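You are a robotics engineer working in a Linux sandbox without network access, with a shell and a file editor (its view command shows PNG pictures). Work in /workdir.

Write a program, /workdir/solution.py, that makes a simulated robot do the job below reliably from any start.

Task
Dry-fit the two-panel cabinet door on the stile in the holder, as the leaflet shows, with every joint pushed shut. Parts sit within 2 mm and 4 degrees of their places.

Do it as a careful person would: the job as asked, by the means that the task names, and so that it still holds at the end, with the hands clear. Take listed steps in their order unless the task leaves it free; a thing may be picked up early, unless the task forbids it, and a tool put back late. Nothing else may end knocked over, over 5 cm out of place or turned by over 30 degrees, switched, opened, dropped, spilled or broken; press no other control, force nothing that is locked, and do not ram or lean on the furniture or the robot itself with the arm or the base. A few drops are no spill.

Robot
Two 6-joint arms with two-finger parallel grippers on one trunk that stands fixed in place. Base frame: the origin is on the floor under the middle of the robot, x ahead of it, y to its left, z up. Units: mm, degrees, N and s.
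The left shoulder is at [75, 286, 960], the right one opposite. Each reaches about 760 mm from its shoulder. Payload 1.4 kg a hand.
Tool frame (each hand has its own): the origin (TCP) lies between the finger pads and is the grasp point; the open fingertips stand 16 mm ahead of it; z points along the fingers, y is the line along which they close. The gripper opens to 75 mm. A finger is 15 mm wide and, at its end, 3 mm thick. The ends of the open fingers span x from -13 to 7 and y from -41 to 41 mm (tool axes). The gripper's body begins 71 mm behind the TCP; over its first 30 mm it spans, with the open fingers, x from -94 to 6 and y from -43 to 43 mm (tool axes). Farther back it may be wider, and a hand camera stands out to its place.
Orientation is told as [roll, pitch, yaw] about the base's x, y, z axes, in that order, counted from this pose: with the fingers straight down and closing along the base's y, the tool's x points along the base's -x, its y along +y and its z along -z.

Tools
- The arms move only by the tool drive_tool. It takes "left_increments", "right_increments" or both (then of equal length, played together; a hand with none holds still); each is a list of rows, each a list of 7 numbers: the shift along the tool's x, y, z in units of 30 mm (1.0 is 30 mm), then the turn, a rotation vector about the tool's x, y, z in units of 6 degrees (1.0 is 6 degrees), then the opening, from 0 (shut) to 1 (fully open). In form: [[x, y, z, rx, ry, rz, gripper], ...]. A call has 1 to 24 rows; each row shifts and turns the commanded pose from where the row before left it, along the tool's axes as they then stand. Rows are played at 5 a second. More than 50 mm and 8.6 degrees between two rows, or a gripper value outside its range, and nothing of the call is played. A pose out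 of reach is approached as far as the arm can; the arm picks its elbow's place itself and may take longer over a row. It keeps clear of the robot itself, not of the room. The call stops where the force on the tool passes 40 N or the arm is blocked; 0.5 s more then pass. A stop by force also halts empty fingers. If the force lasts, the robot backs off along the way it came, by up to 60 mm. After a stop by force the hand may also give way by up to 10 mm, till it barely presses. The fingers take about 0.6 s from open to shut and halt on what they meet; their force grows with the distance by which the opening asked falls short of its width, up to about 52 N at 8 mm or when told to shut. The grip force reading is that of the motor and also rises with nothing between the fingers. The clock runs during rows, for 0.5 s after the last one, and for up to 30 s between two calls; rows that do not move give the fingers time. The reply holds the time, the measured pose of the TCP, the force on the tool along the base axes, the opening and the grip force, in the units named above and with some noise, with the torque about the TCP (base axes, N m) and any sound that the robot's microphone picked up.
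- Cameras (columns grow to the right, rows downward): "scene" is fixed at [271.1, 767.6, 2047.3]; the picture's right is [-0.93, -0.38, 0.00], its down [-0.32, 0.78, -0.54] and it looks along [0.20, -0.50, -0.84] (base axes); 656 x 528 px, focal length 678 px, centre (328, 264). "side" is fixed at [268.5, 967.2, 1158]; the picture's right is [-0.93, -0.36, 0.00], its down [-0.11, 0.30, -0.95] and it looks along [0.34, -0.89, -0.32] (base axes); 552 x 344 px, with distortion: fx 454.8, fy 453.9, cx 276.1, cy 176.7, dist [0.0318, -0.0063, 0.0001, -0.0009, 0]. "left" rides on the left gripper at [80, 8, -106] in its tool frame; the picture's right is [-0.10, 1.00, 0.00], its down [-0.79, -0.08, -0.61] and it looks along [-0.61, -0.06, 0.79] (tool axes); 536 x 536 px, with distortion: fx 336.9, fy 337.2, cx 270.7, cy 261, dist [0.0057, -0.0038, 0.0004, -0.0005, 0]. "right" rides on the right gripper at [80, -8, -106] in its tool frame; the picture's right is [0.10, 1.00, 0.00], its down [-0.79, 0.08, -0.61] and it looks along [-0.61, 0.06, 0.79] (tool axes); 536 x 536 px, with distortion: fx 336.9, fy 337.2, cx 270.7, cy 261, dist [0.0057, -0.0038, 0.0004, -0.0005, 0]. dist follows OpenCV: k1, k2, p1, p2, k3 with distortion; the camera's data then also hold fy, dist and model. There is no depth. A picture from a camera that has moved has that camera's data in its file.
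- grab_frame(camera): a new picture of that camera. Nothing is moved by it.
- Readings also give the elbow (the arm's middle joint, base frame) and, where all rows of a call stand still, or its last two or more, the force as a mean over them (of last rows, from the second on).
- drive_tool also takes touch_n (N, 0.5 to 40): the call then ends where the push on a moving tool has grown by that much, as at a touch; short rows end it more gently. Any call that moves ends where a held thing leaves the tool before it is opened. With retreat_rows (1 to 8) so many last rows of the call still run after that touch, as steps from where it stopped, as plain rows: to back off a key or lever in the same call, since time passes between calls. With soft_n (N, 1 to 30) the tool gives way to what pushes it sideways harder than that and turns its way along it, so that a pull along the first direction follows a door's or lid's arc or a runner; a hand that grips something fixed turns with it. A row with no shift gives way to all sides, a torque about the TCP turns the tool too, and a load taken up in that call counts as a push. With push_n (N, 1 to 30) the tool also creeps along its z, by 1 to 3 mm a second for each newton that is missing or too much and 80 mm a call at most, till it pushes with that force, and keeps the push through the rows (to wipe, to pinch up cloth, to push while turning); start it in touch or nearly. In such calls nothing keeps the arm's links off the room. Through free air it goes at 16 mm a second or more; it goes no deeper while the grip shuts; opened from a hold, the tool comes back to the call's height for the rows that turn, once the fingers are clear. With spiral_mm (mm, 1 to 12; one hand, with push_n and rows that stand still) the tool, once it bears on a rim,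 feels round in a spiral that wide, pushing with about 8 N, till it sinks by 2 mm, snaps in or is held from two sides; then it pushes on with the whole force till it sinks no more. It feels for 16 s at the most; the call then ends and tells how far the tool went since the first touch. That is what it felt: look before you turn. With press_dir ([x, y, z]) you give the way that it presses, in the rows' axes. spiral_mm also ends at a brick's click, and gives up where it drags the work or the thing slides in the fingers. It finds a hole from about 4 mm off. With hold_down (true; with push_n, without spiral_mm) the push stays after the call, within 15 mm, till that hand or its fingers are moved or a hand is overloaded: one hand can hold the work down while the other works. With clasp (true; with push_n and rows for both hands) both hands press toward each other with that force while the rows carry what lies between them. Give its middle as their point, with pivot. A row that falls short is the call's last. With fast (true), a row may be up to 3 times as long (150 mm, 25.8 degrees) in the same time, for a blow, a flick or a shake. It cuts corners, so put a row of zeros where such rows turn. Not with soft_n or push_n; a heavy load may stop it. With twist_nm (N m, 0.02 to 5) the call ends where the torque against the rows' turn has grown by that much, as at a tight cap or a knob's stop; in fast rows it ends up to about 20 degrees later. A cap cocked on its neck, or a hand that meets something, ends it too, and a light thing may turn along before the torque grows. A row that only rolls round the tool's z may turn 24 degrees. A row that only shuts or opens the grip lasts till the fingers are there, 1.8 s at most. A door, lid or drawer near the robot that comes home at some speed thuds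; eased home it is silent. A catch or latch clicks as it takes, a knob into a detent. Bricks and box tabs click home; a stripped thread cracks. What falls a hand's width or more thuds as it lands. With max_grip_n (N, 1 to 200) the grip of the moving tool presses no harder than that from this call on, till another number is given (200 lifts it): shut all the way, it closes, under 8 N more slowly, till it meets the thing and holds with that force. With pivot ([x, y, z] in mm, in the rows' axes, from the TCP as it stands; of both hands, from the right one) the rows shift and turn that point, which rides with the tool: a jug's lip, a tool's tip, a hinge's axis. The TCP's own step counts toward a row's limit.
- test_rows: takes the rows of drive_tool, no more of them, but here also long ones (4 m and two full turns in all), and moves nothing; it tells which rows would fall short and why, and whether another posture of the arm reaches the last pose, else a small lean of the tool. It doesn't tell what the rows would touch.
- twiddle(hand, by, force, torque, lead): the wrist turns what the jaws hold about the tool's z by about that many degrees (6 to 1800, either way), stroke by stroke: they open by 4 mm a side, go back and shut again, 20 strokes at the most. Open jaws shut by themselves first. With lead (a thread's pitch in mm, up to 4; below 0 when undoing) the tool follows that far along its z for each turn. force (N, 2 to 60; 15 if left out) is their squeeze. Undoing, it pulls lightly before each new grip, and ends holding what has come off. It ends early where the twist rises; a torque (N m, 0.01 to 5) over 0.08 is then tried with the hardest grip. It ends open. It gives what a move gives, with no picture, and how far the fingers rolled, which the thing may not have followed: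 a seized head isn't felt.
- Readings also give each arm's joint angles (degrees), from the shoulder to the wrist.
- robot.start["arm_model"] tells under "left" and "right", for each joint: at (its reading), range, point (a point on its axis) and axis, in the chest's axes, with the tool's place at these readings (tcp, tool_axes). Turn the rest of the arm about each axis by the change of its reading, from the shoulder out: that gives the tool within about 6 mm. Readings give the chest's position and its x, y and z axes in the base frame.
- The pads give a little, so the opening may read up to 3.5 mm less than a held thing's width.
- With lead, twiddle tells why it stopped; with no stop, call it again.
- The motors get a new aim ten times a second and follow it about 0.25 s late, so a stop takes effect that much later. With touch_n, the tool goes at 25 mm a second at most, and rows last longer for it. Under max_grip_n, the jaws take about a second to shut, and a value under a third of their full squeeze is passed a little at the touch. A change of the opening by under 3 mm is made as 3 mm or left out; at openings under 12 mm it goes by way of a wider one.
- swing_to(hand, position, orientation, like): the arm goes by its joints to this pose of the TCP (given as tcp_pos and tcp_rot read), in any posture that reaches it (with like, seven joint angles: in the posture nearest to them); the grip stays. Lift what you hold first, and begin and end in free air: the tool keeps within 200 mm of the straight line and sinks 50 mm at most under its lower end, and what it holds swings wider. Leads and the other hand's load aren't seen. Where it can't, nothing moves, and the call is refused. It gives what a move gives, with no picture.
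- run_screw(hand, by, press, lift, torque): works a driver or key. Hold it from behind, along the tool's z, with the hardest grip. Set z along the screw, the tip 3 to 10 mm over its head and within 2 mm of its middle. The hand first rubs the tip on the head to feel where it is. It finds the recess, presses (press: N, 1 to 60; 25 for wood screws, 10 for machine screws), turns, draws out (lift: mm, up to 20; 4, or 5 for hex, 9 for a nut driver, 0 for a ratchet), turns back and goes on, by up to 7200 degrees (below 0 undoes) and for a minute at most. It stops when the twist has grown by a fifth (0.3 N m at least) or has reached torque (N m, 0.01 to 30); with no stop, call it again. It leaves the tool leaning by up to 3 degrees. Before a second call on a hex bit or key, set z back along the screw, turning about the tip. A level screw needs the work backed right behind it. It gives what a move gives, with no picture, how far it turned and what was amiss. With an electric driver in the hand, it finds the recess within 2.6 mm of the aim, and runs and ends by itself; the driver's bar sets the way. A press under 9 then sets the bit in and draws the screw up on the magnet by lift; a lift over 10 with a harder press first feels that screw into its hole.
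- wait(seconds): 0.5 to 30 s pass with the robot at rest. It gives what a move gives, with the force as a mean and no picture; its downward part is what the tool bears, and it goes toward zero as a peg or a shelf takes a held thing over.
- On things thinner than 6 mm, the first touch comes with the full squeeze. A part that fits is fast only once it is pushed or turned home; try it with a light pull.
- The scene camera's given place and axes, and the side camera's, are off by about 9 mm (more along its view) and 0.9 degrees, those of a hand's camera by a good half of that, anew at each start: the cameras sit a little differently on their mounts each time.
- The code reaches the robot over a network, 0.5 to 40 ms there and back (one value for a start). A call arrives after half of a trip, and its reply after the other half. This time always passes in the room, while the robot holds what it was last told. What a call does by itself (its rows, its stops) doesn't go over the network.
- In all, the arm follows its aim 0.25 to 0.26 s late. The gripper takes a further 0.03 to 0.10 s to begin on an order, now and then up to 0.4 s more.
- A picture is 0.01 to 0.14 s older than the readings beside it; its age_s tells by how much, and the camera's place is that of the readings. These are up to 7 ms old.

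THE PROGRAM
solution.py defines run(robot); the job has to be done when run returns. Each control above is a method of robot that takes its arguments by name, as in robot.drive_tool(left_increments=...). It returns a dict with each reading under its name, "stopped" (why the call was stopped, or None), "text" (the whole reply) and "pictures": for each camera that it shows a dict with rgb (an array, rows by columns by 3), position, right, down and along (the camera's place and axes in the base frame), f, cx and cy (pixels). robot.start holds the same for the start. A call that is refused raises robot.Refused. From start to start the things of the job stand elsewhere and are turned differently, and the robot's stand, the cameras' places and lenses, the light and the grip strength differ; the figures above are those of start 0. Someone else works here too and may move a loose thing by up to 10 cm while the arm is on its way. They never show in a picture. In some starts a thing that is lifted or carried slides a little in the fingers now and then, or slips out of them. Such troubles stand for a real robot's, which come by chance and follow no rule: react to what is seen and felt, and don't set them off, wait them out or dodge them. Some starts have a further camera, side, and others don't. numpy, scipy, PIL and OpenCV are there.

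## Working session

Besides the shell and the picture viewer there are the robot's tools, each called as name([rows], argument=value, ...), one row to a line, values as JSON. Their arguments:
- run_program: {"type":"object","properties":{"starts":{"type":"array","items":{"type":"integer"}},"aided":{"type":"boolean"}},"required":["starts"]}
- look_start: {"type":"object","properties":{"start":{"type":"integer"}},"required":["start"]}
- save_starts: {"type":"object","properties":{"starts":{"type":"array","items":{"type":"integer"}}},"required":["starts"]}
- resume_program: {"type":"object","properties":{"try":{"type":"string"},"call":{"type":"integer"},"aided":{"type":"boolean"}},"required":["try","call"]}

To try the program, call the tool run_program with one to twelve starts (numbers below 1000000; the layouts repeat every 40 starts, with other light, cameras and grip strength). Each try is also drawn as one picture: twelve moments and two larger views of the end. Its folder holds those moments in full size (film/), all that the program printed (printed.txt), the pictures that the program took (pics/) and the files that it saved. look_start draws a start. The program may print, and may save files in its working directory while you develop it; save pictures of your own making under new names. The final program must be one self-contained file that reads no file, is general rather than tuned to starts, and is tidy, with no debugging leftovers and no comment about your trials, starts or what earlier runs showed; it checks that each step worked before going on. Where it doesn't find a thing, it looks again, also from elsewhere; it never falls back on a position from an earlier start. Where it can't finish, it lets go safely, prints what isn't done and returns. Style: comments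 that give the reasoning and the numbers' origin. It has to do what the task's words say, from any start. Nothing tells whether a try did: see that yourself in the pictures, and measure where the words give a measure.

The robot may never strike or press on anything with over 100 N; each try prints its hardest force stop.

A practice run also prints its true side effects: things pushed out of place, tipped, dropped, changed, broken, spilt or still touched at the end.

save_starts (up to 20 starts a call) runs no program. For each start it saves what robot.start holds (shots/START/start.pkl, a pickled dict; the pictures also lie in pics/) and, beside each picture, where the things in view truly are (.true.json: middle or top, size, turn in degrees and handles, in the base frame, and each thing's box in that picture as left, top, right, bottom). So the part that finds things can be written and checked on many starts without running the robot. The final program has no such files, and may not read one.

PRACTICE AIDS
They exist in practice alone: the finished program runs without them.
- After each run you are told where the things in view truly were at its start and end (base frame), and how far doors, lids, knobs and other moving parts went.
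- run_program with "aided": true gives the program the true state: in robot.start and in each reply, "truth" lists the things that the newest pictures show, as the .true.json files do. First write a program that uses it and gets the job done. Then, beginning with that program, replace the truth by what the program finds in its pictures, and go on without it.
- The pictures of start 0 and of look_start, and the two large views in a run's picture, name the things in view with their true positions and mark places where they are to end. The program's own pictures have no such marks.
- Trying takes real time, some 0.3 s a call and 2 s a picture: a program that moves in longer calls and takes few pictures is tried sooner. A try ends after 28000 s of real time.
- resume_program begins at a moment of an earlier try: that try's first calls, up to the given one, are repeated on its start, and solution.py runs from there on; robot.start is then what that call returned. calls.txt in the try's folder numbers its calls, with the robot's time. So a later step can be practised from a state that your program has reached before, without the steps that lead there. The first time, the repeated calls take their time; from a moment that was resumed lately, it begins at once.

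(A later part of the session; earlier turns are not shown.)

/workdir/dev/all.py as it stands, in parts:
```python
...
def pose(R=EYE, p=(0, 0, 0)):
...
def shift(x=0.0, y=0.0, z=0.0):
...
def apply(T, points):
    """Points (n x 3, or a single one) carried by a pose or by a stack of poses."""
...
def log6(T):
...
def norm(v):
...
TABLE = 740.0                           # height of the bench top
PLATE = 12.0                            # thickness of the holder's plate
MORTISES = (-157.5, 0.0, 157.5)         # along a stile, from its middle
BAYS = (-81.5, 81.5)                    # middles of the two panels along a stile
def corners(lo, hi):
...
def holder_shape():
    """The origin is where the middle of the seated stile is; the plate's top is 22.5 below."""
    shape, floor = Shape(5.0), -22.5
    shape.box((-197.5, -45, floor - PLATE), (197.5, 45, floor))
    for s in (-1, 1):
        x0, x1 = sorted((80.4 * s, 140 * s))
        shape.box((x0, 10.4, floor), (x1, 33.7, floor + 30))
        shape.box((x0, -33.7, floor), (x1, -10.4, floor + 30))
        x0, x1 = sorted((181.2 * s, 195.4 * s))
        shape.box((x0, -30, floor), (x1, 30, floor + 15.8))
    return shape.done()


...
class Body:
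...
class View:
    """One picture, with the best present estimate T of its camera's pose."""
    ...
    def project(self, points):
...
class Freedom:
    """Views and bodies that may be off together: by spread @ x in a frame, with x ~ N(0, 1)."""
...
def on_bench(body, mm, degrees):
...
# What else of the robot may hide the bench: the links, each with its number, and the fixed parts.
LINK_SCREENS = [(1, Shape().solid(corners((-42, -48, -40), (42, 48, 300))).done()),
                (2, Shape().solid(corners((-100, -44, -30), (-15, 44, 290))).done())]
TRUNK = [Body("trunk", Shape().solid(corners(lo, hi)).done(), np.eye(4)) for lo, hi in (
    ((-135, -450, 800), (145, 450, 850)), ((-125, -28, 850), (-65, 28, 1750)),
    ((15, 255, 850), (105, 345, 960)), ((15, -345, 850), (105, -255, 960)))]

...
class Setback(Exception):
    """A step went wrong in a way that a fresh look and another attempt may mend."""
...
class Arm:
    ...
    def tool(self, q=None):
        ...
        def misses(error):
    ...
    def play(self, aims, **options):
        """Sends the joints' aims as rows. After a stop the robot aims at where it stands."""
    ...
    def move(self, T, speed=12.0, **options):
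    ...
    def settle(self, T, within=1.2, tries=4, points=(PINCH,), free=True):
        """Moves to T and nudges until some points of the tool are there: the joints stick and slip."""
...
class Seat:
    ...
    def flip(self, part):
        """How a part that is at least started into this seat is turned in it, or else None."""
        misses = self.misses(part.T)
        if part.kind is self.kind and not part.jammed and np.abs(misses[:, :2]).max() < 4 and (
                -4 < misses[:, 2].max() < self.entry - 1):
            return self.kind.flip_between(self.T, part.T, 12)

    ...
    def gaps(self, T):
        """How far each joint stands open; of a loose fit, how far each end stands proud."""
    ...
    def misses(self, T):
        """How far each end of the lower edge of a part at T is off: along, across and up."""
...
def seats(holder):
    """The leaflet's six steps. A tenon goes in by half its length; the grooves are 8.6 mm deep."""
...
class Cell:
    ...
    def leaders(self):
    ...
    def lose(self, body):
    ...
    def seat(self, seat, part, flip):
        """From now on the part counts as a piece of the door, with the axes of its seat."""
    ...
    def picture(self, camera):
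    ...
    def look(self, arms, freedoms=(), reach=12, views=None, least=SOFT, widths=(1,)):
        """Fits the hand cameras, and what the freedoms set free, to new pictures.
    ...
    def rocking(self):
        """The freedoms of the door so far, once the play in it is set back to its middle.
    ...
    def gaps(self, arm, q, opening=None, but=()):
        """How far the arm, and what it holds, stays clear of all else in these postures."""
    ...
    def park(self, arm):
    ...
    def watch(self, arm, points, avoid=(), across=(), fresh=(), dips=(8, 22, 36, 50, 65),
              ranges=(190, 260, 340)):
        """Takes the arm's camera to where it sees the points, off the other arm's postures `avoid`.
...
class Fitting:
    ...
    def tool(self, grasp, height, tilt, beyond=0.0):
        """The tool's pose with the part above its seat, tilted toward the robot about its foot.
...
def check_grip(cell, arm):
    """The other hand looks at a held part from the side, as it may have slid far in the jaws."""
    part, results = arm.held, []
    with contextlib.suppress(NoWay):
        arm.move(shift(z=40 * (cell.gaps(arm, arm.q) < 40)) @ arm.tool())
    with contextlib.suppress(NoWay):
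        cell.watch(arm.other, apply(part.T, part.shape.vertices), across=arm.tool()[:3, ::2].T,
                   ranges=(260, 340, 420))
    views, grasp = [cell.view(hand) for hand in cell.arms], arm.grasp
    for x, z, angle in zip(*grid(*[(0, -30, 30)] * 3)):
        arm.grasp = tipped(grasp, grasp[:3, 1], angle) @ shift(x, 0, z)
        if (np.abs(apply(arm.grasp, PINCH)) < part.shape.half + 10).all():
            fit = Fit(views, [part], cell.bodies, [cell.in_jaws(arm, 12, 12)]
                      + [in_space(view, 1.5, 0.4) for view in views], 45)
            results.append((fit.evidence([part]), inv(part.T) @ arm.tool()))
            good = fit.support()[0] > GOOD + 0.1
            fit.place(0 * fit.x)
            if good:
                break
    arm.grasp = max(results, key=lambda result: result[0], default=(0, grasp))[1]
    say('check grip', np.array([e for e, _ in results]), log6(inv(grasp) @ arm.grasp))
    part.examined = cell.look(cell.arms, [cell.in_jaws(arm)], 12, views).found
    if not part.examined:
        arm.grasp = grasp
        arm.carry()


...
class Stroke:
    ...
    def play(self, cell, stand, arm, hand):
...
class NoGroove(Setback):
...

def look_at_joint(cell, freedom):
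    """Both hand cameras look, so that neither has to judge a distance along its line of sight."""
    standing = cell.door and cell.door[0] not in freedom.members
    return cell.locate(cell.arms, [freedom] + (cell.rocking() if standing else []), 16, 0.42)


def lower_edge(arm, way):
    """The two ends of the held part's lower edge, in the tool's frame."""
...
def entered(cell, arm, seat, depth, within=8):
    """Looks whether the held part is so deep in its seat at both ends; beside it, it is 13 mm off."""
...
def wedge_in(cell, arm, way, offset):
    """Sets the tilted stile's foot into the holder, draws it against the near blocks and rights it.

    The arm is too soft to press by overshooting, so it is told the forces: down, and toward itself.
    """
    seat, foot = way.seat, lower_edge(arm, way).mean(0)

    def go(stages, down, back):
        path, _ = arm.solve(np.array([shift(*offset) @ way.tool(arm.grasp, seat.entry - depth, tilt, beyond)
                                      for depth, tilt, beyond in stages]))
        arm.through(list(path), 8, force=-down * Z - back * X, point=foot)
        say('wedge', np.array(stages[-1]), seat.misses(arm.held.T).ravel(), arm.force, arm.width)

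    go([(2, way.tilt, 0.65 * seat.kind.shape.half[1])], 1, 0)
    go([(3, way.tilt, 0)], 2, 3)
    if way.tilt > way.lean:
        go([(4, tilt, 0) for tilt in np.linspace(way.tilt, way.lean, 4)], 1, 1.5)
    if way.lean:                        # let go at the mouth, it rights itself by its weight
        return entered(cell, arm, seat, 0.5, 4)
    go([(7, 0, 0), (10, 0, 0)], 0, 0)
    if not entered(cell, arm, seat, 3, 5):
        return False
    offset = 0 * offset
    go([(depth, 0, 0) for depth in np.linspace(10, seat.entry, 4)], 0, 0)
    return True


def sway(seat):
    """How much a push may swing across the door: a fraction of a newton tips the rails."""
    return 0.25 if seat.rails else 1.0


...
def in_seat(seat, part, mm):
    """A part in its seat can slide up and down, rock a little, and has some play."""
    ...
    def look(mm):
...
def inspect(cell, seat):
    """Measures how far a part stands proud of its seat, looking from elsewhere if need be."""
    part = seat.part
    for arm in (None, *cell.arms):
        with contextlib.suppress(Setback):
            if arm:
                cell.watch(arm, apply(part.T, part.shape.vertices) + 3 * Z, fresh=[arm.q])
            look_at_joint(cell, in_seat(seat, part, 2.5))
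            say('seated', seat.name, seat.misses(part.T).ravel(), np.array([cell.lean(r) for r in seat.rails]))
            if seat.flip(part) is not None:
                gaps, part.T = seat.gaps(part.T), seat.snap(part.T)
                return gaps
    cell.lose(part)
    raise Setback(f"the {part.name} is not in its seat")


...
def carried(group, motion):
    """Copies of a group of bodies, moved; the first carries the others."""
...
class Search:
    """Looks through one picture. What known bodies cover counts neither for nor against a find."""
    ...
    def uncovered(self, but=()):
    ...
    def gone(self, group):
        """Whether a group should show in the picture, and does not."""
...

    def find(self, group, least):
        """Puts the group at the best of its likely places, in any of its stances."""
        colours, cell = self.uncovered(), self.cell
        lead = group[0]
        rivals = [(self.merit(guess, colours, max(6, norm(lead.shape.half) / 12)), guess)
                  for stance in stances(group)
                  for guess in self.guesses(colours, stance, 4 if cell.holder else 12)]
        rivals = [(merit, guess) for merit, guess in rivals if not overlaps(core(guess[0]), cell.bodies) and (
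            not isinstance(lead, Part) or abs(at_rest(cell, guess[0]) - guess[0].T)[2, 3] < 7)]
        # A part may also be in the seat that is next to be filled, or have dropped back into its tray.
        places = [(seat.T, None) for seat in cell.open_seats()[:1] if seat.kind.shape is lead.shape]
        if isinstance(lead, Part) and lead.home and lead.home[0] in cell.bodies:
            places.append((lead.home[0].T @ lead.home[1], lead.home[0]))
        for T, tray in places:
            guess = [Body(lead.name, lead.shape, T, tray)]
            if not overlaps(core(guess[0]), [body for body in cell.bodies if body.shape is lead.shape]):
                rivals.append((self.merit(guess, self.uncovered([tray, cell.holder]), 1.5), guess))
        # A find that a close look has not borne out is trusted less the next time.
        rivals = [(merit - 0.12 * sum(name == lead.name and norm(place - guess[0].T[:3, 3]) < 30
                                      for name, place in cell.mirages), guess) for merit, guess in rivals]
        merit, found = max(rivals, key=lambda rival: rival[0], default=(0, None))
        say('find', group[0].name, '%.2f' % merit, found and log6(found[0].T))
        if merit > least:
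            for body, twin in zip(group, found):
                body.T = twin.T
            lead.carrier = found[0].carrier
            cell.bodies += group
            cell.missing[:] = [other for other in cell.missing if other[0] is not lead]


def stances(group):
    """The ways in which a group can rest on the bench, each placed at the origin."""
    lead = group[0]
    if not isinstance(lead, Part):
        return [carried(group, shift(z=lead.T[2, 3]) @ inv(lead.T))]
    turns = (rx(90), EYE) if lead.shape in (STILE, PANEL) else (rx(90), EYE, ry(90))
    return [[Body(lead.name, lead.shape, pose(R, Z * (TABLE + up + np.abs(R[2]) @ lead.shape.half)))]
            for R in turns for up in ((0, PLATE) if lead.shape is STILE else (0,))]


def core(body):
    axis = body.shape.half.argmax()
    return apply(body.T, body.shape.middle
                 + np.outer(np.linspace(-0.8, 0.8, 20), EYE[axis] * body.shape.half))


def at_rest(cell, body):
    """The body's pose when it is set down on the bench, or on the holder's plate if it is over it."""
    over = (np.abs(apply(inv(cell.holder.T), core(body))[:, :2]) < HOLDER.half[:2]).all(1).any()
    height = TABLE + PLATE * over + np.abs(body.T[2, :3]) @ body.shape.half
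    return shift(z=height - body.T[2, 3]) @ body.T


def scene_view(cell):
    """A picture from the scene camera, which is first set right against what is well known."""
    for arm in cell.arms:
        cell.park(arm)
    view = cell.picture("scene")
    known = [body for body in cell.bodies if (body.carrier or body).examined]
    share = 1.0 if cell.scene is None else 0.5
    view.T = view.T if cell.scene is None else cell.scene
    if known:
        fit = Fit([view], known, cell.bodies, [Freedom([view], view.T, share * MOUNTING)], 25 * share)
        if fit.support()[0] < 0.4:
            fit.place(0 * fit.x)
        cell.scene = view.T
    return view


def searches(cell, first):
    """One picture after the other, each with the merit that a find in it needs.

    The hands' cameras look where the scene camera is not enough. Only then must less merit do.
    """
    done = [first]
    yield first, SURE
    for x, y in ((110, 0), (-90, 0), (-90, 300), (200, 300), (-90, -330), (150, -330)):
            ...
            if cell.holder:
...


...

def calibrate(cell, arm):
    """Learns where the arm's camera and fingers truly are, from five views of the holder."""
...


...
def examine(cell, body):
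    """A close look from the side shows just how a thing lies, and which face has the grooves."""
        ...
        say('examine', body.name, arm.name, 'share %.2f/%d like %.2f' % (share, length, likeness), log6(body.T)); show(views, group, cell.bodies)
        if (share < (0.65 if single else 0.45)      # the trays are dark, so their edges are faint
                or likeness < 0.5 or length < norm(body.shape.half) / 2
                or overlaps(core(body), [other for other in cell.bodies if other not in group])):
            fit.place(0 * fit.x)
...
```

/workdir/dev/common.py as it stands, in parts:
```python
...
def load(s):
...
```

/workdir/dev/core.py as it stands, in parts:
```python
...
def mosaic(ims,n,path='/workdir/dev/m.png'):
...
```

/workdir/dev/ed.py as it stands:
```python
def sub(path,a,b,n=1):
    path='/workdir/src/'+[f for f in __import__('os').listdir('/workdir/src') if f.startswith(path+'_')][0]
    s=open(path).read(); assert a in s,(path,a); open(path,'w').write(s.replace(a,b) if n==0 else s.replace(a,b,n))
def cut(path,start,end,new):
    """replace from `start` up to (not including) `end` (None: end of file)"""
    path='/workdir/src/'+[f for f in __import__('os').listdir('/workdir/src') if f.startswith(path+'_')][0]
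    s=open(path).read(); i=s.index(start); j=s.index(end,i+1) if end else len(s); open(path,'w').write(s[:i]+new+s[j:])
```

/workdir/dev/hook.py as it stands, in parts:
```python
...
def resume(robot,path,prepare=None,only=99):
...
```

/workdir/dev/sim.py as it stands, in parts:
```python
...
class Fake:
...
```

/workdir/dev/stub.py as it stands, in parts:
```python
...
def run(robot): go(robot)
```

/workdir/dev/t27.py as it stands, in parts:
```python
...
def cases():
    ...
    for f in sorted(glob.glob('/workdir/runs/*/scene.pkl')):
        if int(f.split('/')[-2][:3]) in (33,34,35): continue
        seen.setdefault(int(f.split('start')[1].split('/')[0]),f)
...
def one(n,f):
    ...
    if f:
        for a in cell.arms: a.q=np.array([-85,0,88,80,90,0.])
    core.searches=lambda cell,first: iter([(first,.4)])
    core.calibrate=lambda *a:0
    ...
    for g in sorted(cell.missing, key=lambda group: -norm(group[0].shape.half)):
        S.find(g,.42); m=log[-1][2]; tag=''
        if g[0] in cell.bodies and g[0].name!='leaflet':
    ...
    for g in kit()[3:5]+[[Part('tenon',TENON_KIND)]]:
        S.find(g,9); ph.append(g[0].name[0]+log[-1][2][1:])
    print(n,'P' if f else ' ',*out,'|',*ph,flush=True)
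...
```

View /workdir/dev/m.png

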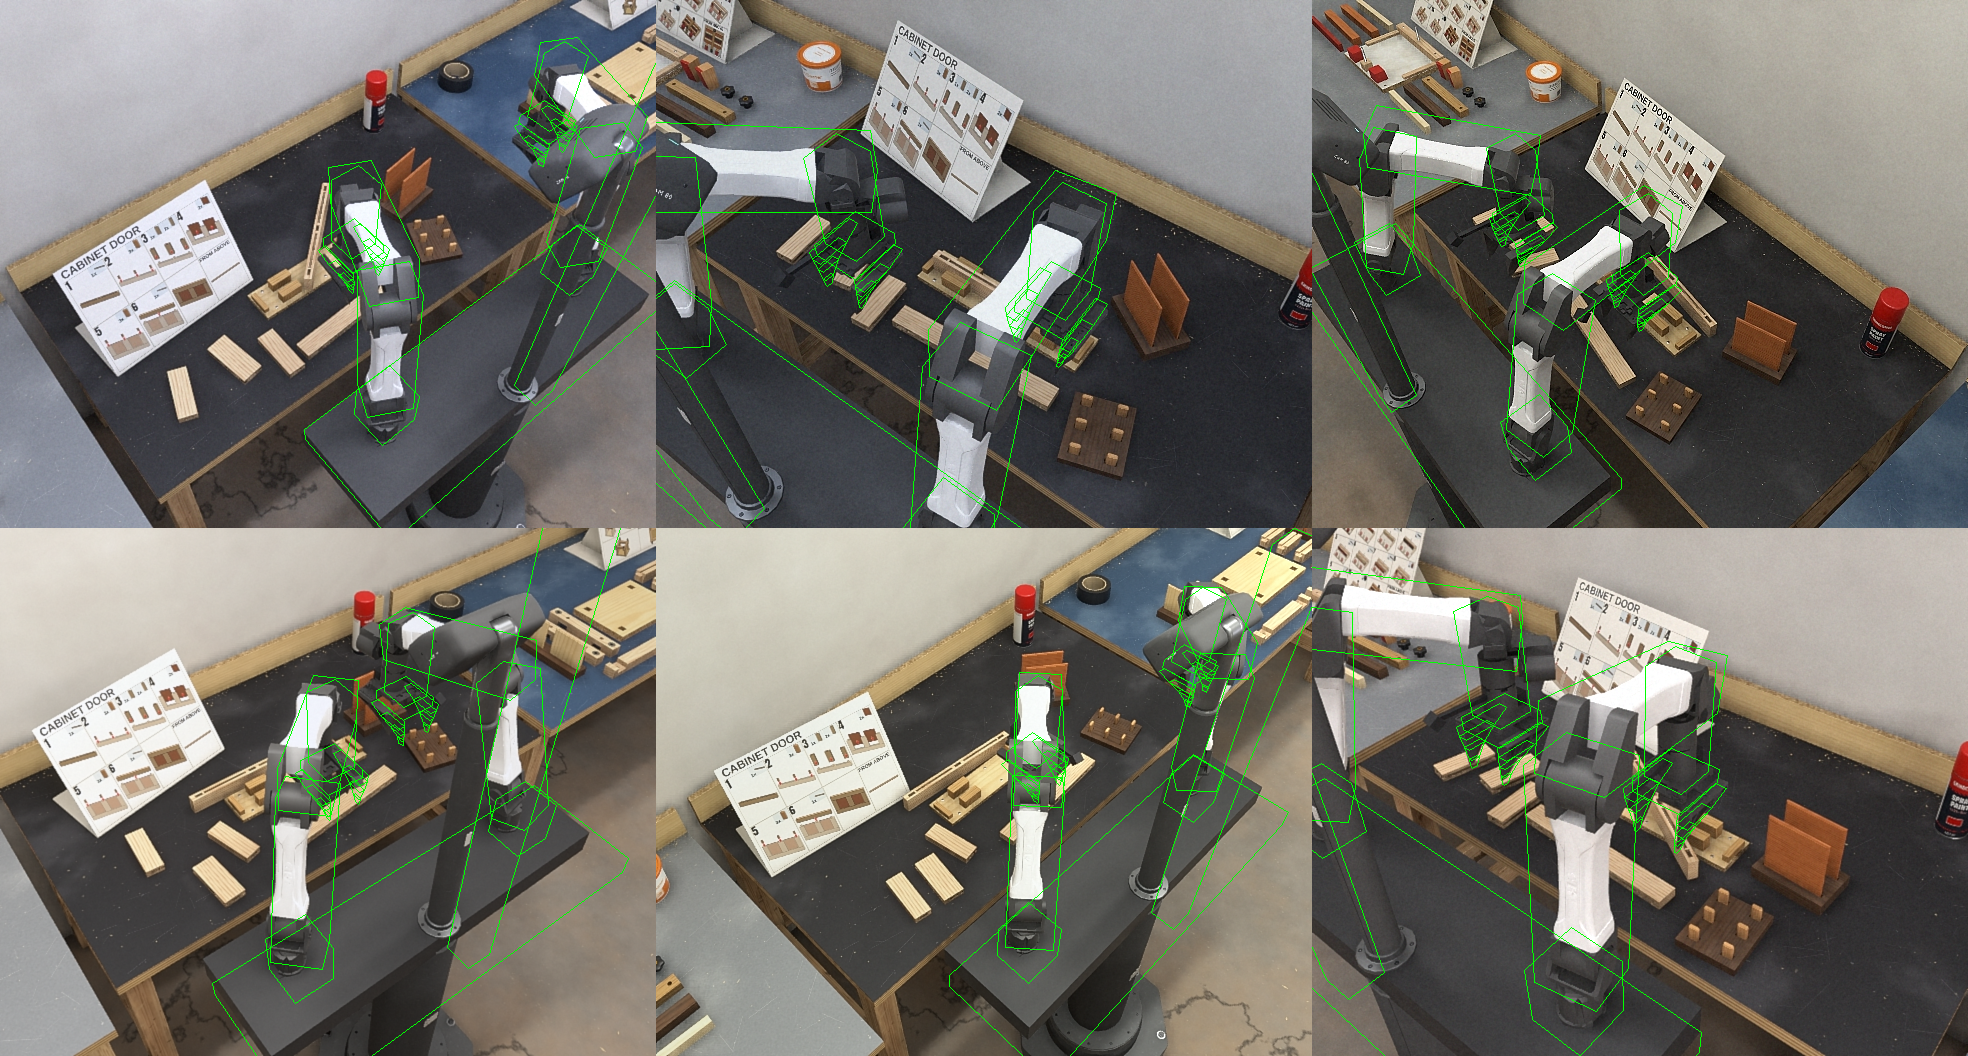

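```bash
cd /workdir/dev && cat > t31.py <<'E'
from sim import *
for name,obs in dict(foot={13:(518,386),20:(98,490),23:(91,388),29:(440,391),43:(492,356),48:(71,427),56:(226,364)},neck={13:(628,150),29:(510,97),43:(577,102),56:(183,28)},
  cornerL={13:(306,432),29:(207,432),43:(293,424),56:(89,298)}).items():
    V={n:View(load(n)['pictures']['scene']) for n in obs}
    r=least_squares(lambda p:np.concatenate([V[n].project(p)-obs[n] for n in obs]),[0,0,1000.]); print(name,r.x,r.fun)
E
python3 t31.py
```

```text
foot [-48.8   1.9 859.7] [ -0.3 -14.4   2.6  -3.3  11.8  -8.9  12.2  13.1   4.7  14.7  -4.1  -4.1   1.7   2.2]
neck [ -53.7   16.  1580.9] [ -7.5 -18.7   6.4   9.9   2.5  11.8  -0.2  -5.1]
cornerL [111.5 456.  895.2] [  5.5   1.4   8.2  25.5   8.1  25.7  55.2 -51.2]
```

```bash
cd /workdir && PYTHONPATH=dev python3 - <<'E'
from ed import *
sub('d','''    ((-135, -450, 800), (145, 450, 850)), ((-125, -28, 850), (-65, 28, 1750)),
''','''    ((-135, -450, 800), (140, 450, 860)), ((-95, -40, 860), (-10, 40, 1600)),
''')
sub('k','''    def find(self, group, least):
        """Puts the group at the best of its likely places, in any of its stances."""
''','''    def best(self, group):
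        """The merit of the group's likeliest place, in any of its stances, and a copy of it there."""
''')
cut('k','''        if merit > least:
            for body, twin''','def stances','''        return merit, found


def find(cell, group, pictures, allowance=0.0):
    """Goes through the pictures until one shows the group for sure; else the best find must do."""
    merit, found = LIKELY - allowance, None
    for search in pictures:
        merit, found = max((merit, found), search.best(group), key=lambda rival: rival[0])
        if merit > SURE - allowance:
            break
    if found:
        for body, twin in zip(group, found):
            body.T = twin.T
        group[0].carrier = found[0].carrier
        cell.bodies += group
        cell.missing[:] = [other for other in cell.missing if other[0] is not group[0]]
    return found and found[0].view


''')
sub('k','''        merit, found = max(rivals, key=lambda rival: rival[0], default=(0, None))
''','''        merit, found = max(rivals, key=lambda rival: rival[0], default=(0, None))
''')
cut('k','def searches(','def calibrate(','''def searches(cell):
    """One picture after the other: the hands' cameras look where the scene camera is not enough."""
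    yield Search(cell, scene_view(cell))
    for x, y in ((110, 0), (-90, 0), (-90, 300), (200, 300), (-90, -330), (150, -330)):
        arm = cell.right if y < 0 else cell.left
        with contextlib.suppress(Setback):
            cell.park(arm.other)
            calibrate(cell, arm)
            points = (*cell.centre, TABLE) + corners((x - 90, y - 130, 0), (x + 90, y + 130, 0))
            cell.watch(arm, points, dips=(40, 52, 64), ranges=(340, 420, 500))
            views = [cell.view(arm)]
            if cell.holder:
                cell.look([arm], views=views)
            yield Search(cell, views[0])


def survey(cell):
    """Checks that everything is still where it was, searches for what is not, and examines that."""
    def needed(group):
        return group[-1].shape not in (BLOCK, STAND) or group[0] in cell.displaced

    def size(body):
        return norm(body.shape.half)

    for _ in range(3):
        pictures, = itertools.tee(searches(cell), 1)    # each copy of this begins at the first one
        first = next(copy.copy(pictures))
        for body in cell.leaders():
            if first.gone(cell.group(body)):
                cell.lose(body)
        # Big things come first, as a small one may look like a piece of a big one.
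        for group in sorted(cell.missing, key=lambda group: -size(group[0])):
            find(cell, group, copy.copy(pictures) if needed(group) else [first])
        for arm in cell.arms:
            calibrate(cell, arm)
        for body in sorted(cell.leaders(), key=lambda body: body.T[1, 3]):
            if not body.examined and body.shape is not LEAFLET:
                examine(cell, body)
        lacking = [group[0] for group in cell.missing if needed(group)]
        if not lacking:
            return
    for body in cell.leaders():
        if isinstance(body, Part) and size(body) < max(map(size, lacking)):
            cell.lose(body)
    del cell.mirages[::2]
    raise Setback("not found: " + ", ".join(body.name for body in lacking))


def find_holder(cell):
    """All else is measured from the holder, so an error in its place does no harm."""
    cell.holder, cell.scene, cell.bodies = None, None, []
    holder = Body("holder", HOLDER, shift(z=TABLE + 34.5))
    view = find(cell, [holder], searches(cell), 0.05)
    if not view:
        raise Setback("the holder is not found")
    # It stands level on the bench; that it seems not to is the camera's error.
    level = pose(rz(log6(holder.T)[5]), (*holder.T[:2, 3], TABLE + 34.5))
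    view.T, holder.T = level @ inv(holder.T) @ view.T, level
    Fit([view], [holder], [holder], [on_bench(holder, 30, 3), Freedom([view], view.T, MOUNTING)], 6)
    cell.holder, cell.seats, holder.examined = holder, seats(holder), True
    cell.mirages.append((holder.name, holder.T[:3, 3]))


''')
cut('k','def find(cell, group, pictures','def stances','''def find(cell, group, pictures, allowance=0.0):
    """Goes through the pictures until one shows the group for sure; else the best find must do.

    Returns the view in which it was found, or None.
    """
    best, found, view = LIKELY - allowance, [], None
    for search in pictures:
        merit, guess = search.best(group)
        if merit > best:
            best, found, view = merit, guess, search.view
        if best > SURE - allowance:
            break
    if found:
        for body, twin in zip(group, found):
            body.T = twin.T
        group[0].carrier = found[0].carrier
        cell.bodies += group
        cell.missing[:] = [other for other in cell.missing if other[0] is not group[0]]
    return view


''')
# a stile that has toppled onto the blocks
sub('k','''            for R in turns for up in ((0, PLATE) if lead.shape is STILE else (0,))]
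''','''            for R in turns for up in ((0, PLATE, PLATE + 30 * abs(R[2, 1])) if lead.shape is STILE else (0,))]
''')
cut('k','def stances(','def core(','''def stances(group):
    """The ways in which a group can rest, each placed at the origin.

    A stile may also be on the holder's plate, or have toppled onto its blocks.
    """
    lead = group[0]
    if not isinstance(lead, Part):
        return [carried(group, shift(z=lead.T[2, 3]) @ inv(lead.T))]
    ways = [(rx(90), 0), (EYE, 0)] + {STILE: [(rx(90), PLATE), (EYE, PLATE), (rx(90), PLATE + BLOCKS)],
                                      PANEL: []}.get(lead.shape, [(ry(90), 0)])
    return [[Body(lead.name, lead.shape, pose(R, Z * (TABLE + up + np.abs(R[2]) @ lead.shape.half)))]
            for R, up in ways]


''')
cut('k','def at_rest(','def scene_view(','''def at_rest(cell, body):
    """The body's pose when it is set down on the bench, or on the holder if it is over that."""
    along, across, _ = np.abs(apply(inv(cell.holder.T), core(body))).T
    height = TABLE + PLATE * ((along < HOLDER.half[0]) & (across < HOLDER.half[1])).any()
    if abs(body.T[2, 1]) > 0.7 and ((np.abs(along - 110) < 30) & (across < 34)).any():
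        height += BLOCKS                # lying flat, it does not fit between them
    return shift(z=height + np.abs(body.T[2, :3]) @ body.shape.half - body.T[2, 3]) @ body.T


''')
sub('b','''PLATE = 12.0                            # thickness of the holder's plate
''','''PLATE, BLOCKS = 12.0, 30.0              # heights of the holder's plate and of the blocks on it
''')
sub('b','floor + 30))','floor + BLOCKS))',0)
sub('k','''        if (share < (0.65 if single else 0.45)      # the trays are dark, so their edges are faint
                or likeness < 0.5 or length < norm(body.shape.half) / 2
''','''        if (share * likeness < (0.6 if single else 0.4)     # the trays are dark, so their edges are faint
                or length < norm(body.shape.half) / 2
''')
# seated checks
sub('j','''def look_at_joint(cell, freedom):''','''def look_at_joint(cell, freedom, least=0.42):''')
sub('j','''[freedom] + (cell.rocking() if standing else []), 16, 0.42)''','''[freedom] + (cell.rocking() if standing else []), 16, least)''')
sub('j','''            look_at_joint(cell, in_seat(seat, part, 2.5))
            say('seated\'''','''            look_at_joint(cell, in_seat(seat, part, 2.5), 0.65 if part.shape is STILE else 0.5)
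            say('seated\'''')
sub('f','''        misses = self.misses(part.T)
        if part.kind is self.kind and not part.jammed and np.abs(misses[:, :2]).max() < 4 and (
                -4 < misses[:, 2].max() < self.entry - 1):
''','''        misses, play = self.misses(part.T), (9 if self.wedge else 4, 4)
        if part.kind is self.kind and not part.jammed and (np.abs(misses[:, :2]) < play).all() and (
                -4 < misses[:, 2].max() < self.entry - 1):
''')
cut('j','''    offset = 0 * offset
''','def sway(','''    # The end blocks are lower than those at the sides, and leave a millimetre of play.
    offset = offset * Y
    arm.settle(shift(*offset) @ way.tool(arm.grasp, seat.entry - 10, 0), 0.7, points=ends, free=False)
    go([(15, 0, 0), (21, 0, 0)], 0, 0)
    if not entered(cell, arm, seat, 16, 5):
        return False
    go([(seat.entry, 0, 0)], 0, 0)
    return True


''')
sub('j','''    seat, foot = way.seat, lower_edge(arm, way).mean(0)
''','''    seat, ends = way.seat, lower_edge(arm, way)
''')
sub('j','force=-down * Z - back * X, point=foot)','force=-down * Z - back * X, point=ends.mean(0))')
sub('i','''        arm.move(shift(z=40 * (cell.gaps(arm, arm.q) < 40)) @ arm.tool())
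''','''        gap = cell.gaps(arm, arm.q)
        arm.move(shift(-25 * (8 < gap < 40), 0, 40 * (gap < 40)) @ arm.tool())
''')
E
cd dev; sed -i 's/core.searches=lambda cell,first: iter(\[(first,.4)\])/core.searches=lambda cell: iter([Search(cell,scene_view(cell))])/; s/S.find(g,.42)/find(cell,g,[S])/; s/S.find(g,9)/S.best(g)/' t27.py; sed -i "s/if int(f.split('\/')\[-2\]\[:3\]) in (33,34,35): continue/if int(f.split('\/')[-2][:3]) in (33,34,35,37,38): continue/; s/for a in cell.arms: a.q=np.array(\[-85,0,88,80,90,0.\])/for a in cell.arms: a.q=a.parked if n>=40 else PARKS[0]/" t27.py; time python3 t27.py 56 77 46 13 20 29 43 23 48
```

```text
20 P H0.64 lea.73 sti.79 sti.74 blo.75 sta.70 rai.70 rai.75 rai.69 | s.19 r.27 t.46
46 P H0.70 OFF45 lea.97 sti.87 sti.73 blo.77 sta.79 rai.44 rai.91 rai.60 | s.37 r.32 t.33
56 the holder is not found 0.17
77 P H0.79 lea.94 sti.96 sti.91 blo.82 sta.62 rai.72 rai.94 rai.75 | s.23 r.38 t.42
13   H0.56 lea.71 sti.69!18 sti.55 blo.81 sta.79 rai.65 rai.85 rai.68 | s.27 r.12 t.57
23 the holder is not found 0.18
29 the holder is not found 0.18
43   H0.59 lea.61 sti.84 sti.42 blo.75 sta.71!15 rai.67 rai.82 rai.69 | s.10 r.30 t.44
48   H0.54 lea.20- sti.53!256 sti.44!419 blo.86 sta.72 rai.59 rai.66!341 rai.28- | s.39 r.28 t.64
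real	2m54.346s
user	3m34.391s
sys	0m3.850s
```

```bash
cd /workdir/dev && grep -m3 "find" ../runs/036_start56/trace.txt; ls ../runs/*start56/scene.pkl; sed -i 's/for f in sorted(glob.glob(.\/workdir\/runs\/\*\/scene.pkl.)):/for f in sorted(glob.glob("\/workdir\/runs\/*\/scene.pkl"))[::-1]:/' t27.py; time python3 t27.py 56 41 44 50 69 72
```

```text
[6] find holder 0.72 [504.8  11.3 773.2   0.3  -0.2 -89.1]
[7] find leaflet 0.73 [ 758.2  409.3  742.7    0.1    0.  -104.3]
[7] find stile 0.84 [572.9  63.2 763.2   0.    0.  -92.6]
../runs/032_start56/scene.pkl
../runs/036_start56/scene.pkl
41 P H0.78 lea.82 sti.85 sti.84 blo.68 sta.53!15 rai.75 rai.74 rai.68 | s.17 r.18 t.50
44 P H0.65 lea.19- sti.70 sti.27- blo.69 sta.48 rai.72 rai.89 rai.79 | s.16 r.67 t.54
50 P H0.66 lea.80 sti.45 sti.59 blo.65 sta.57 rai.41 rai.55 rai.34- | s.14 r.34 t.38
56 the holder is not found 0.28
69 P H0.84 lea.96 sti.86!18 sti.80!18 blo.88!18 sta.62!20 rai.80!17 rai.77!18 rai.73!17 | s.39 r.29 t.44
72 P H0.74 lea.82 sti.73 sti.59 blo.84 sta.77 rai.67 rai.87 rai.78 | s.28 r.26 t.34
real	2m23.006s
user	3m0.069s
sys	0m1.798s
```

```bash
cd /workdir/dev && cat > t30.py <<'E'
from sim import *
import glob
ims=[]
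for n in sys.argv[1:]:
    d=sorted(glob.glob(f'/workdir/runs/036*start{n}'))[-1]
    cell=Cell(Fake(int(n))); p=pickle.load(open(d+'/scene.pkl','rb')); cell.robot.grab_frame=lambda camera: {'pictures':{'scene':p}}
    for a in cell.arms: a.q=a.parked
    v=cell.picture('scene'); im=v.rgb[:,:,::-1].copy()
    S=Search(cell,v); c=S.uncovered()['wood']
    for b in v.screens:
        for h in b.shape.hulls: cv2.polylines(im,[cv2.convexHull(v.project(apply(b.T,h)).round().astype(np.int32))],True,(0,255,0))
    ims+=[im,cv2.cvtColor((c*255).astype(np.uint8),cv2.COLOR_GRAY2BGR)]
mosaic(ims[::2]+ims[1::2],3)
E
python3 t30.py 56 44 50
```

```text
(no output)
```

View /workdir/dev/m.png

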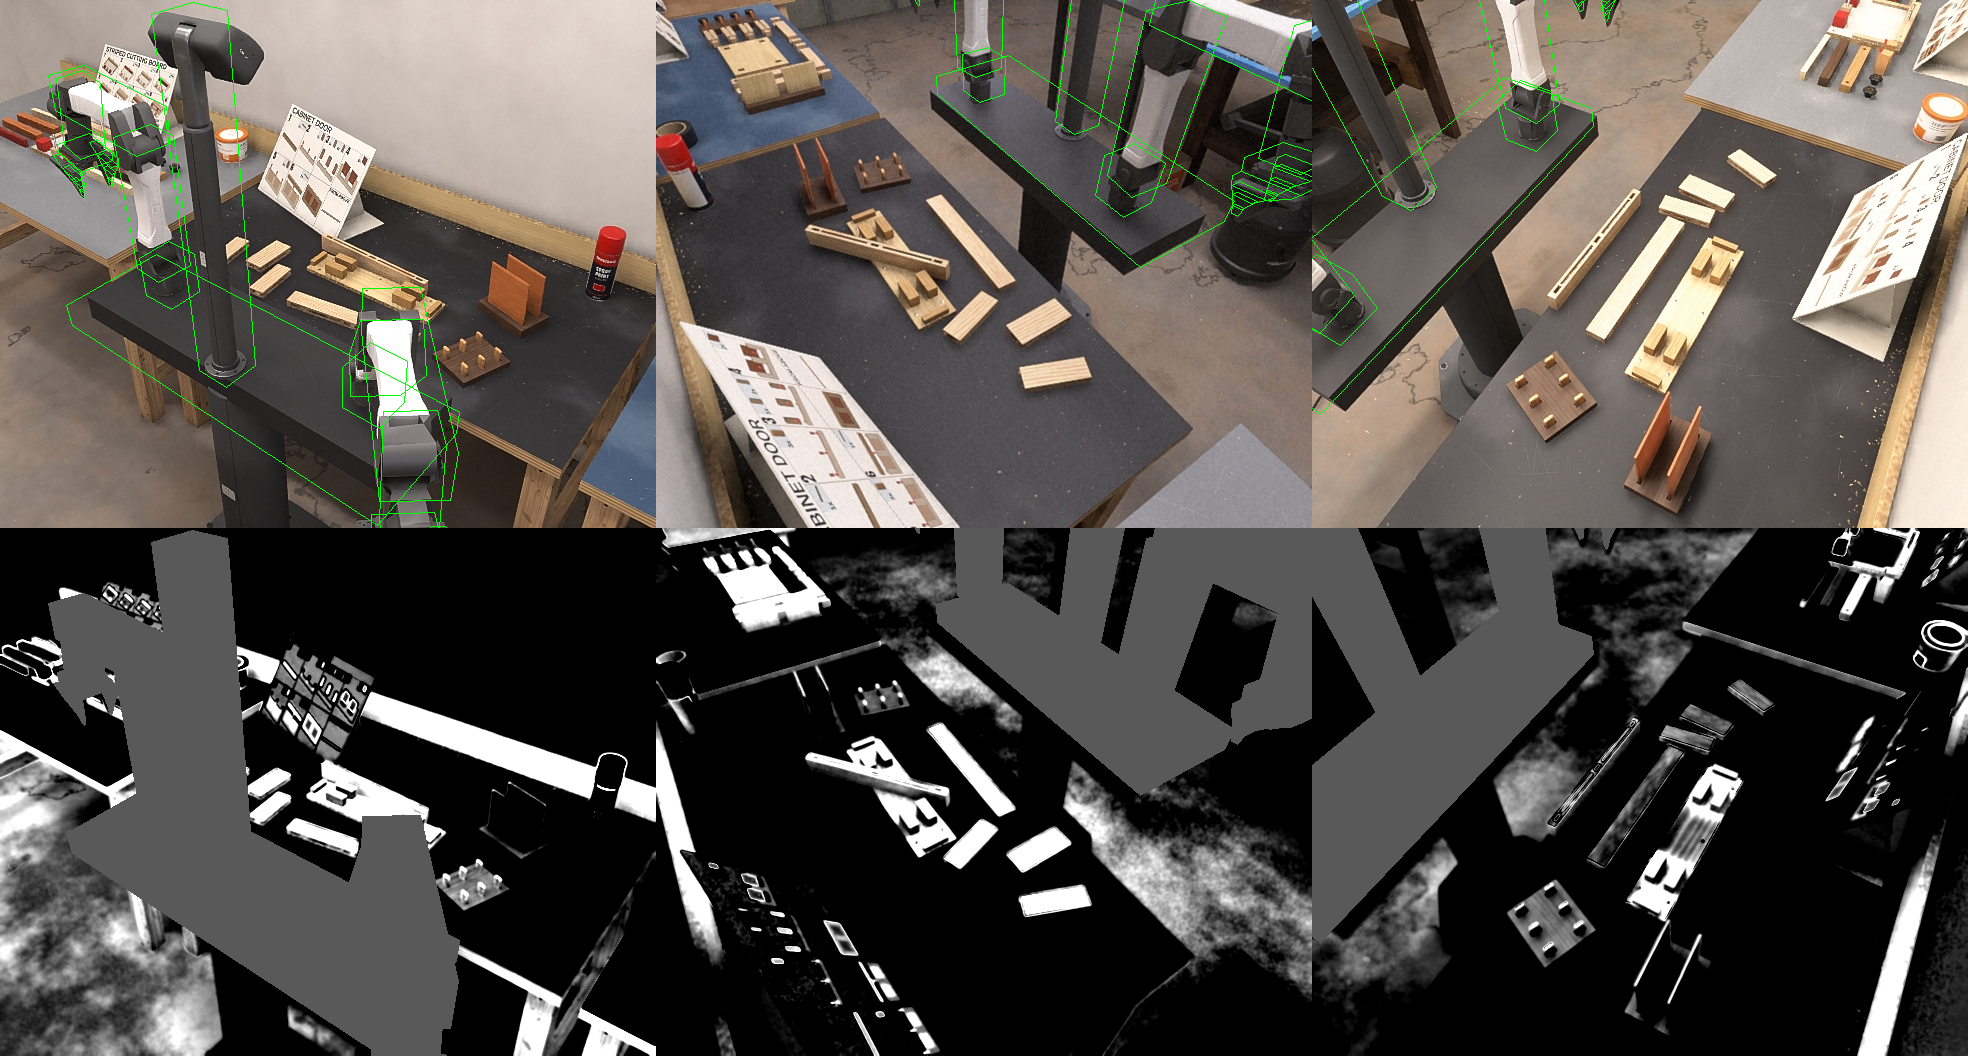

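```bash
cd /workdir && PYTHONPATH=dev python3 - <<'E'
from ed import *
sub('d','corners((-42, -48, -40), (42, 48, 300))','corners((-34, -42, 0), (34, 42, 290))')
sub('d','corners((-100, -44, -30), (-15, 44, 290))','corners((-92, -38, -10), (-22, 38, 280))')
sub('d','((15, 255, 850), (105, 345, 960)), ((15, -345, 850), (105, -255, 960))','((25, 265, 860), (95, 335, 960)), ((25, -335, 860), (95, -265, 960))')
E
grep -m12 "find" runs/036_start44/trace.txt | cut -c1-80; cd dev; time python3 t27.py 56 
```

```text
[5] find holder 0.65 [558.2  94.5 761.    0.4   0.4 -89.7]
[6] find leaflet 0.19 [451.7 112.9 740.    0.   -0.1 -85.7]
[6] find stile 0.75 [377.1 117.1 750.2  68.6 -70.3 -70.4]
[6] find stile 0.27 [356.8 558.8 749.9  88.7 -17.6 -17.6]
[6] find block 0.67 [ 441.  -246.3  749.1    0.    -0.  -101.8]
[6] find stand 0.47 [ 614.4 -237.9  752.6    0.    -0.1  -95.9]
[6] find rail 0.71 [382.  413.8 749.9  69.8 -68.4 -68.5]
[6] find rail 0.89 [430.8 528.4 750.   57.1 -85.5 -85.5]
[6] find rail 0.78 [493.6 324.2 749.9  77.3 -54.8 -54.8]
[24] find leaflet 0.07 [881.5 -66.5 740.    0.   -0.   -1.3]
[24] find stile 0.76 [589.7  57.5 774.1  -0.    0.  -52.1]
[24] find stand 0.58 [ 622.  -237.7  752.3    0.1   -0.1  -95.3]
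56 P H0.72 lea.73 sti.84!15 sti.57 blo.86 sta.77 rai.72 rai.69 rai.27- | s.32 r.27 t.27
real	0m30.919s
user	0m37.465s
sys	0m1.238s
```

```bash
cd /workdir && cat > rs <<'E'
#!/bin/bash
# rs RUN STATEFILE ONLY : a stub that resumes
printf 'import sys\nsys.path.insert(0,"/workdir/dev")\nfrom hook import resume\ndef run(robot): resume(robot,"/workdir/runs/%s/%s.pkl",only=%s)\n' $1 $2 ${3:-99} > /workdir/solution.py
E
chmod +x rs; cat dev/stub.py; ls runs/036_start77/state* runs/036_start46/state* runs/036_start41/state* | head -30; ./rs 036_start50 state0512 2
```

```text
import os; os.environ['OMP_NUM_THREADS']='1'
import sys; sys.path.insert(0,'/workdir/dev')
from hook import go
def run(robot): go(robot)
runs/036_start41/state0086.pkl
runs/036_start41/state0148.pkl
runs/036_start41/state0219.pkl
runs/036_start41/state0311.pkl
runs/036_start41/state0394.pkl
runs/036_start41/state0453.pkl
runs/036_start41/state0530.pkl
runs/036_start41/state0603.pkl
runs/036_start41/state0684.pkl
runs/036_start41/state0747.pkl
runs/036_start41/state0829.pkl
runs/036_start41/state0890.pkl
runs/036_start41/state0963.pkl
runs/036_start41/state1035.pkl
runs/036_start46/state0070.pkl
runs/036_start46/state0151.pkl
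runs/036_start46/state0157.pkl
runs/036_start46/state0323.pkl
runs/036_start46/state0377.pkl
runs/036_start46/state0517.pkl
runs/036_start46/state0552.pkl
runs/036_start46/state0565.pkl
runs/036_start46/state0578.pkl
runs/036_start46/state0594.pkl
runs/036_start46/state0607.pkl
runs/036_start46/state0758.pkl
runs/036_start77/state0074.pkl
runs/036_start77/state0134.pkl
runs/036_start77/state0203.pkl
runs/036_start77/state0264.pkl
```

resume_program(try="036_start50", call=512, aided=true)

```text
start 50: the program ran to its end; ended at 1165 s after 175 calls; force stops 0; side effects: none; picture: runs/039_start50/film.png
truly, at the start (base frame, mm): door stile middle [462.0, 114.0, 750.0], turned -91.0 degrees; narrow rail middle [471.0, 339.0, 750.0], turned -84.0 degrees; wide rail middle [487.0, 417.0, 750.0], turned -94.0 degrees; narrow rail middle [552.0, 557.0, 750.0], turned -112.0 degrees; beech tenon middle [418.0, -165.0, 765.0], turned -112.0 degrees; beech tenon middle [393.0, -226.0, 765.0], turned -112.0 degrees; beech tenon middle [465.0, -184.0, 765.0], turned -112.0 degrees; beech tenon middle [440.0, -245.0, 765.0], turned -112.0 degrees; beech tenon middle [511.0, -203.0, 765.0], turned -112.0 degrees; beech tenon middle [486.0, -264.0, 765.0], turned -112.0 degrees; door panel middle [675.0, -217.0, 818.0], turned -88.0 degrees; door panel middle [731.0, -216.0, 818.0], turned -88.0 degrees; door stile middle [343.0, 134.0, 762.0], turned -91.0 degrees; tenon block middle [452.0, -215.0, 749.0], turned -112.0 degrees
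truly, at the end (base frame, mm): door stile middle [597.0, 90.0, 774.0], turned -90.0 degrees; narrow rail middle [597.0, 249.0, 862.0], turned -90.0 degrees; wide rail middle [596.0, 91.0, 862.0], turned -90.0 degrees; narrow rail middle [596.0, -68.0, 862.0], turned 89.0 degrees; beech tenon middle [597.0, 91.0, 797.0], turned -92.0 degrees; beech tenon middle [597.0, 249.0, 796.0], turned -90.0 degrees; beech tenon middle [464.0, -183.0, 765.0], turned -113.0 degrees; beech tenon middle [597.0, -68.0, 798.0], turned -90.0 degrees; beech tenon middle [511.0, -202.0, 765.0], turned -113.0 degrees; beech tenon middle [485.0, -263.0, 765.0], turned -113.0 degrees; door panel middle [597.0, 173.0, 861.0], turned -90.0 degrees; door panel middle [597.0, 10.0, 861.0], turned -90.0 degrees; door stile middle [343.0, 134.0, 762.0], turned -91.0 degrees; panel stand middle [698.0, -207.0, 753.0], turned -123.0 degrees; tenon block middle [452.0, -213.0, 749.0], turned -113.0 degrees; leaflet middle [904.0, 380.0, 873.0], turned -92.0 degrees
calls 175
```

```bash
cd /workdir; ./ev 50 | grep -v "still\|groove" | head -90
```

```text
[2] ===== left panel
[7] drag 0.62 right 0 [54.2 0. 4.4 147.4 0. -103.2] -30.0 [0.7 -5.6 0. -0. 0. -34.4]
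[20] pinch 30.6 [0.6 -0.9 0.6]
[21] pinch 22.4 [-1.6 -0.4 1.4]
[22] MOVED panel stand [9. -4. 0. -11.]
[22] pinch 15.0 [0. 0.3 0.4]
[23] MOVED panel stand [14. -13. 0. -20.]
[23] pinch 5.3 [0. 0.2 0.2]
[24] MOVED panel stand [-26. 23. 0. -4.]
[25] dragged [-0.8 -2.2 0. -0.1 -0.1 0.5] [-8.1 1.8 1.6]
[33] plan 1.8 right [61.5 0. 58. 127.3 0. -127.3] 0.0 (6, 133)
[49] plan 1.6 right [60.6 0.1 58.1 127.1 0.1 -127.4] 0.0 (10, 133)
[72] cant [-0.6 -0.5 0. -1. -0.6 0.]
[75] dab [0.2 0.9 0.8] [3.1 1.7 0.3]
[78] dab [0.8 1.5 7.3] [0.4 0.6 0.1]
[82] dab [1.9 1.3 7.1] [-1.6 -1. -2.]
[87] dab [-0. 1. 5.5] [-3.3 -2. -1.5]
[91] dab [2.9 1.7 7.2] [-1.5 -0.8 0.3]
[96] dab [2.2 0.8 7.] [-1.4 -0.8 -1.1]
[107] cant [-0.5 -0.5 0. -1. -0.6 0.]
[111] dab [-0.2 0.9 -0.5] [1. 0.1 -0.6]
[115] dab [-0.4 0.1 1.3] [-2.7 -1.3 -1.3]
[117] entered [1.1 1.1 132.8 1.1 1.3 133.1] [-2.7 -1.3 -1.3] [-0.2 -0.]
[120] drive_tool ['heard: thud']
[121] stood up 5 12.720283043503636 [-1.2 0.2 -0.5 -0.1 0.2 0.3]
[124] followed [-40.3 6.6 5.6 -4.3 -1.8 -7.1 -10.4 -15.5 -17.2 -18.4 -15.5 -21.4 -28. -28.9 -33.2 -36.2 -37.2 -38. -26.4] [-0. -0. 2. -0. -0. 1.6]
[126] seated left panel [0. 0.1 2.2 0. -0.6 2.2] [-0.2 -0.2]
[126] true 2.1678419141765204 [([597.0, 172.0, 861.0], -90.0, 0)]
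[126] ===== right panel
[131] plan 1.6 right [37.2 0. 4.4 147.4 -0. -103.2] 0.0 (10, 133)
[145] MOVED panel stand [-5. 3. 0. 0.]
[147] plan 1.6 right [37.3 0.1 -2. 147.6 0.5 -103.] 0.0 (10, 133)
[159] cant [-0.7 -0.5 0. -0.9 -0.6 0.]
[161] dab [0.2 0.4 0.4] [-0.1 0.7 -0.1]
[165] dab [0.4 0.5 -0.3] [-3. -0.3 -2.1]
[167] entered [0.3 0.6 132.5 0.3 1.2 131.6] [-3. -0.3 -2.1] [-0.1 0.2]
[170] stood up 5 15.334955325933382 [1.3 -0. -0.6 0.1 0.1 0.3]
[173] followed [-46.4 18. 11. -2.1 -4.8 -9.6 -12.7 -12.9 -21.5 -25.8 -19.1 -26.2 -33.4 -35.2 -36.8 -40.7 -42.8 -43.9 -33.] [-0. -0.3 1.2 -0. 0.2 1.1]
[175] seated right panel [0. -0.6 1.4 0. 0.7 1.1] [-0.4 -0.1]
[175] true 1.3716147460782224 [([597.0, 10.0, 861.0], -90.0, 0)]
```

```bash
cd /workdir && W=330 ./trc 50 | awk -F'[][]' '$2>=55 && $2<=126' | grep "look L\|line" | sed 's/\[.left., .right.\] True//' | cut -c1-300
```

```text
[61] look L011  sup 0.83/617 | panel 0.79/142 [-0.7 -0. -0. -0. -0. 0.] | stile 0.85/414 [0.1 0.1 0. -0. -0. -0.] | rail 0.91/103 [0. -0. 0. -0. 0. -0.6] | rail 0.88/160 [0.1 -0.1 0. 0. 0. -0.5] | rail 0.77/77 [0. -0.1 0. -0. 0. -0.5] | rail 0.86/340 [0. 0. 0. -0.1 0. 0.] cam 0.3/0.1 1.4s
[61] line 4 [-0.1 2. 10.9 -0.3 2. 9.7]
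[68] look L012  sup 0.83/614 | panel 0.79/150 [0.1 -0.1 -0.2 -0. 0.1 0.1] | stile 0.85/403 [0.1 0.1 0. -0.1 0. -0.] | rail 0.91/103 [-0. -0. 0. 0. 0. -0.6] | rail 0.87/149 [0. -0.1 0. -0. 0. -0.5] | rail 0.78/77 [0. -0.1 0. -0. 0. -0.5] | rail 0.86/330 [0. 0. 0. -0.1 0. 0.] cam 0.4/0.1 1.5s
[68] line 4 [-1.7 -0.1 -1.2 -1.8 -0.1 -1.1]
[72] look L013  sup 0.83/620 | panel 0.77/153 [0.1 -0.1 -0.1 -0. 0. 0.1] | stile 0.86/406 [0. 0.1 0. -0.1 0. -0.] | rail 0.91/103 [-0. -0. 0. 0. 0. -0.6] | rail 0.88/152 [0. -0.1 0. -0. 0. -0.5] | rail 0.79/77 [0. -0.1 0. -0. 0. -0.5] | rail 0.87/333 [0. 0. 0. -0. 0. 0.] cam 0.1/0.0 1.6s
[72] line 4 [0.1 -0.4 -1.1 0. -0.4 -0.9]
[100] look L014  sup 0.84/611 | panel 0.85/135 [-0.1 -0.1 -0.1 -0.1 -0.5 0.1] | stile 0.84/414 [0.1 0.1 0. -0.1 -0. -0.] | rail 0.90/102 [-0. -0. 0. 0. 0. -1.] | rail 0.85/160 [0. -0. 0. -0.1 0. -0.9] | rail 0.76/77 [0. -0.1 0. 0.1 0. -0.5] | rail 0.85/340 [0. 0. 0. -0.1 0. 0.] cam 0.4/0.1 1.6s
[100] line 7 [-2.4 1. 15.3 1.6 2.2 -0.3]
[107] look L015  sup 0.83/617 | panel 0.79/146 [0.3 -0. 0.1 -0. -0.1 0.] | stile 0.85/408 [0.1 0. 0. -0.1 0. -0.] | rail 0.91/102 [0. -0. 0. 0. 0. -1.] | rail 0.86/155 [0. -0. 0. -0.1 0. -0.9] | rail 0.79/77 [0. -0.1 0. 0.1 0. -0.6] | rail 0.86/335 [0. 0. 0. -0. 0. 0.] cam 0.2/0.0 1.5s
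[107] line 4 [-0.6 0.1 2.5 -0.3 0.1 2.6]
[117] look L016  sup 0.82/610 | panel 0.76/148 [0.1 -0. -0.1 -0. 0.1 0.] | stile 0.85/399 [0.1 0. 0. -0. 0. -0.] | rail 0.91/101 [-0. 0. 0. 0. 0. -1.] | rail 0.87/145 [0. -0. 0. -0. 0. -0.2] | rail 0.78/77 [0. -0.1 0. 0. 0. -0.7] | rail 0.86/324 [0. 0. 0. 0. 0. 0.] cam 0.7/0.1 1.5s
[124] look L017  sup 0.67/474 | stile 0.65/412 [0. 0. 0. -0. -0. -0.] | rail 0.97/100 [-0. 0. 0. 0.1 0. 0.2] | rail 0.38/161 [0. 0. 0. -0.1 0. -1.3] | rail 0.77/77 [0. -0.1 0. 0. 0. -0.5] | rail 0.65/339 [0. 0. 0. -0.1 0. 0.] cam 0.2/0.0 0.3s
[126] look L018  sup 0.81/400 | panel 0.67/24 [0. -0. 0.3 0. -0.2 0.] | stile 0.82/339 [-0. 0. 0. -0. 0. -0.] | rail 0.97/100 [-0. 0. 0. 0. 0. 0.2] | rail 0.81/70 [0. 0. 0. -0.2 0. -1.3] | rail 0.77/77 [0. -0.1 0. 0.1 0. -0.5] | panel 0.67/24 [0. -0. 0. 0. 0. 0.] | rail 0.84/273 [0. 0. 0. -0.1 0. 0.
```

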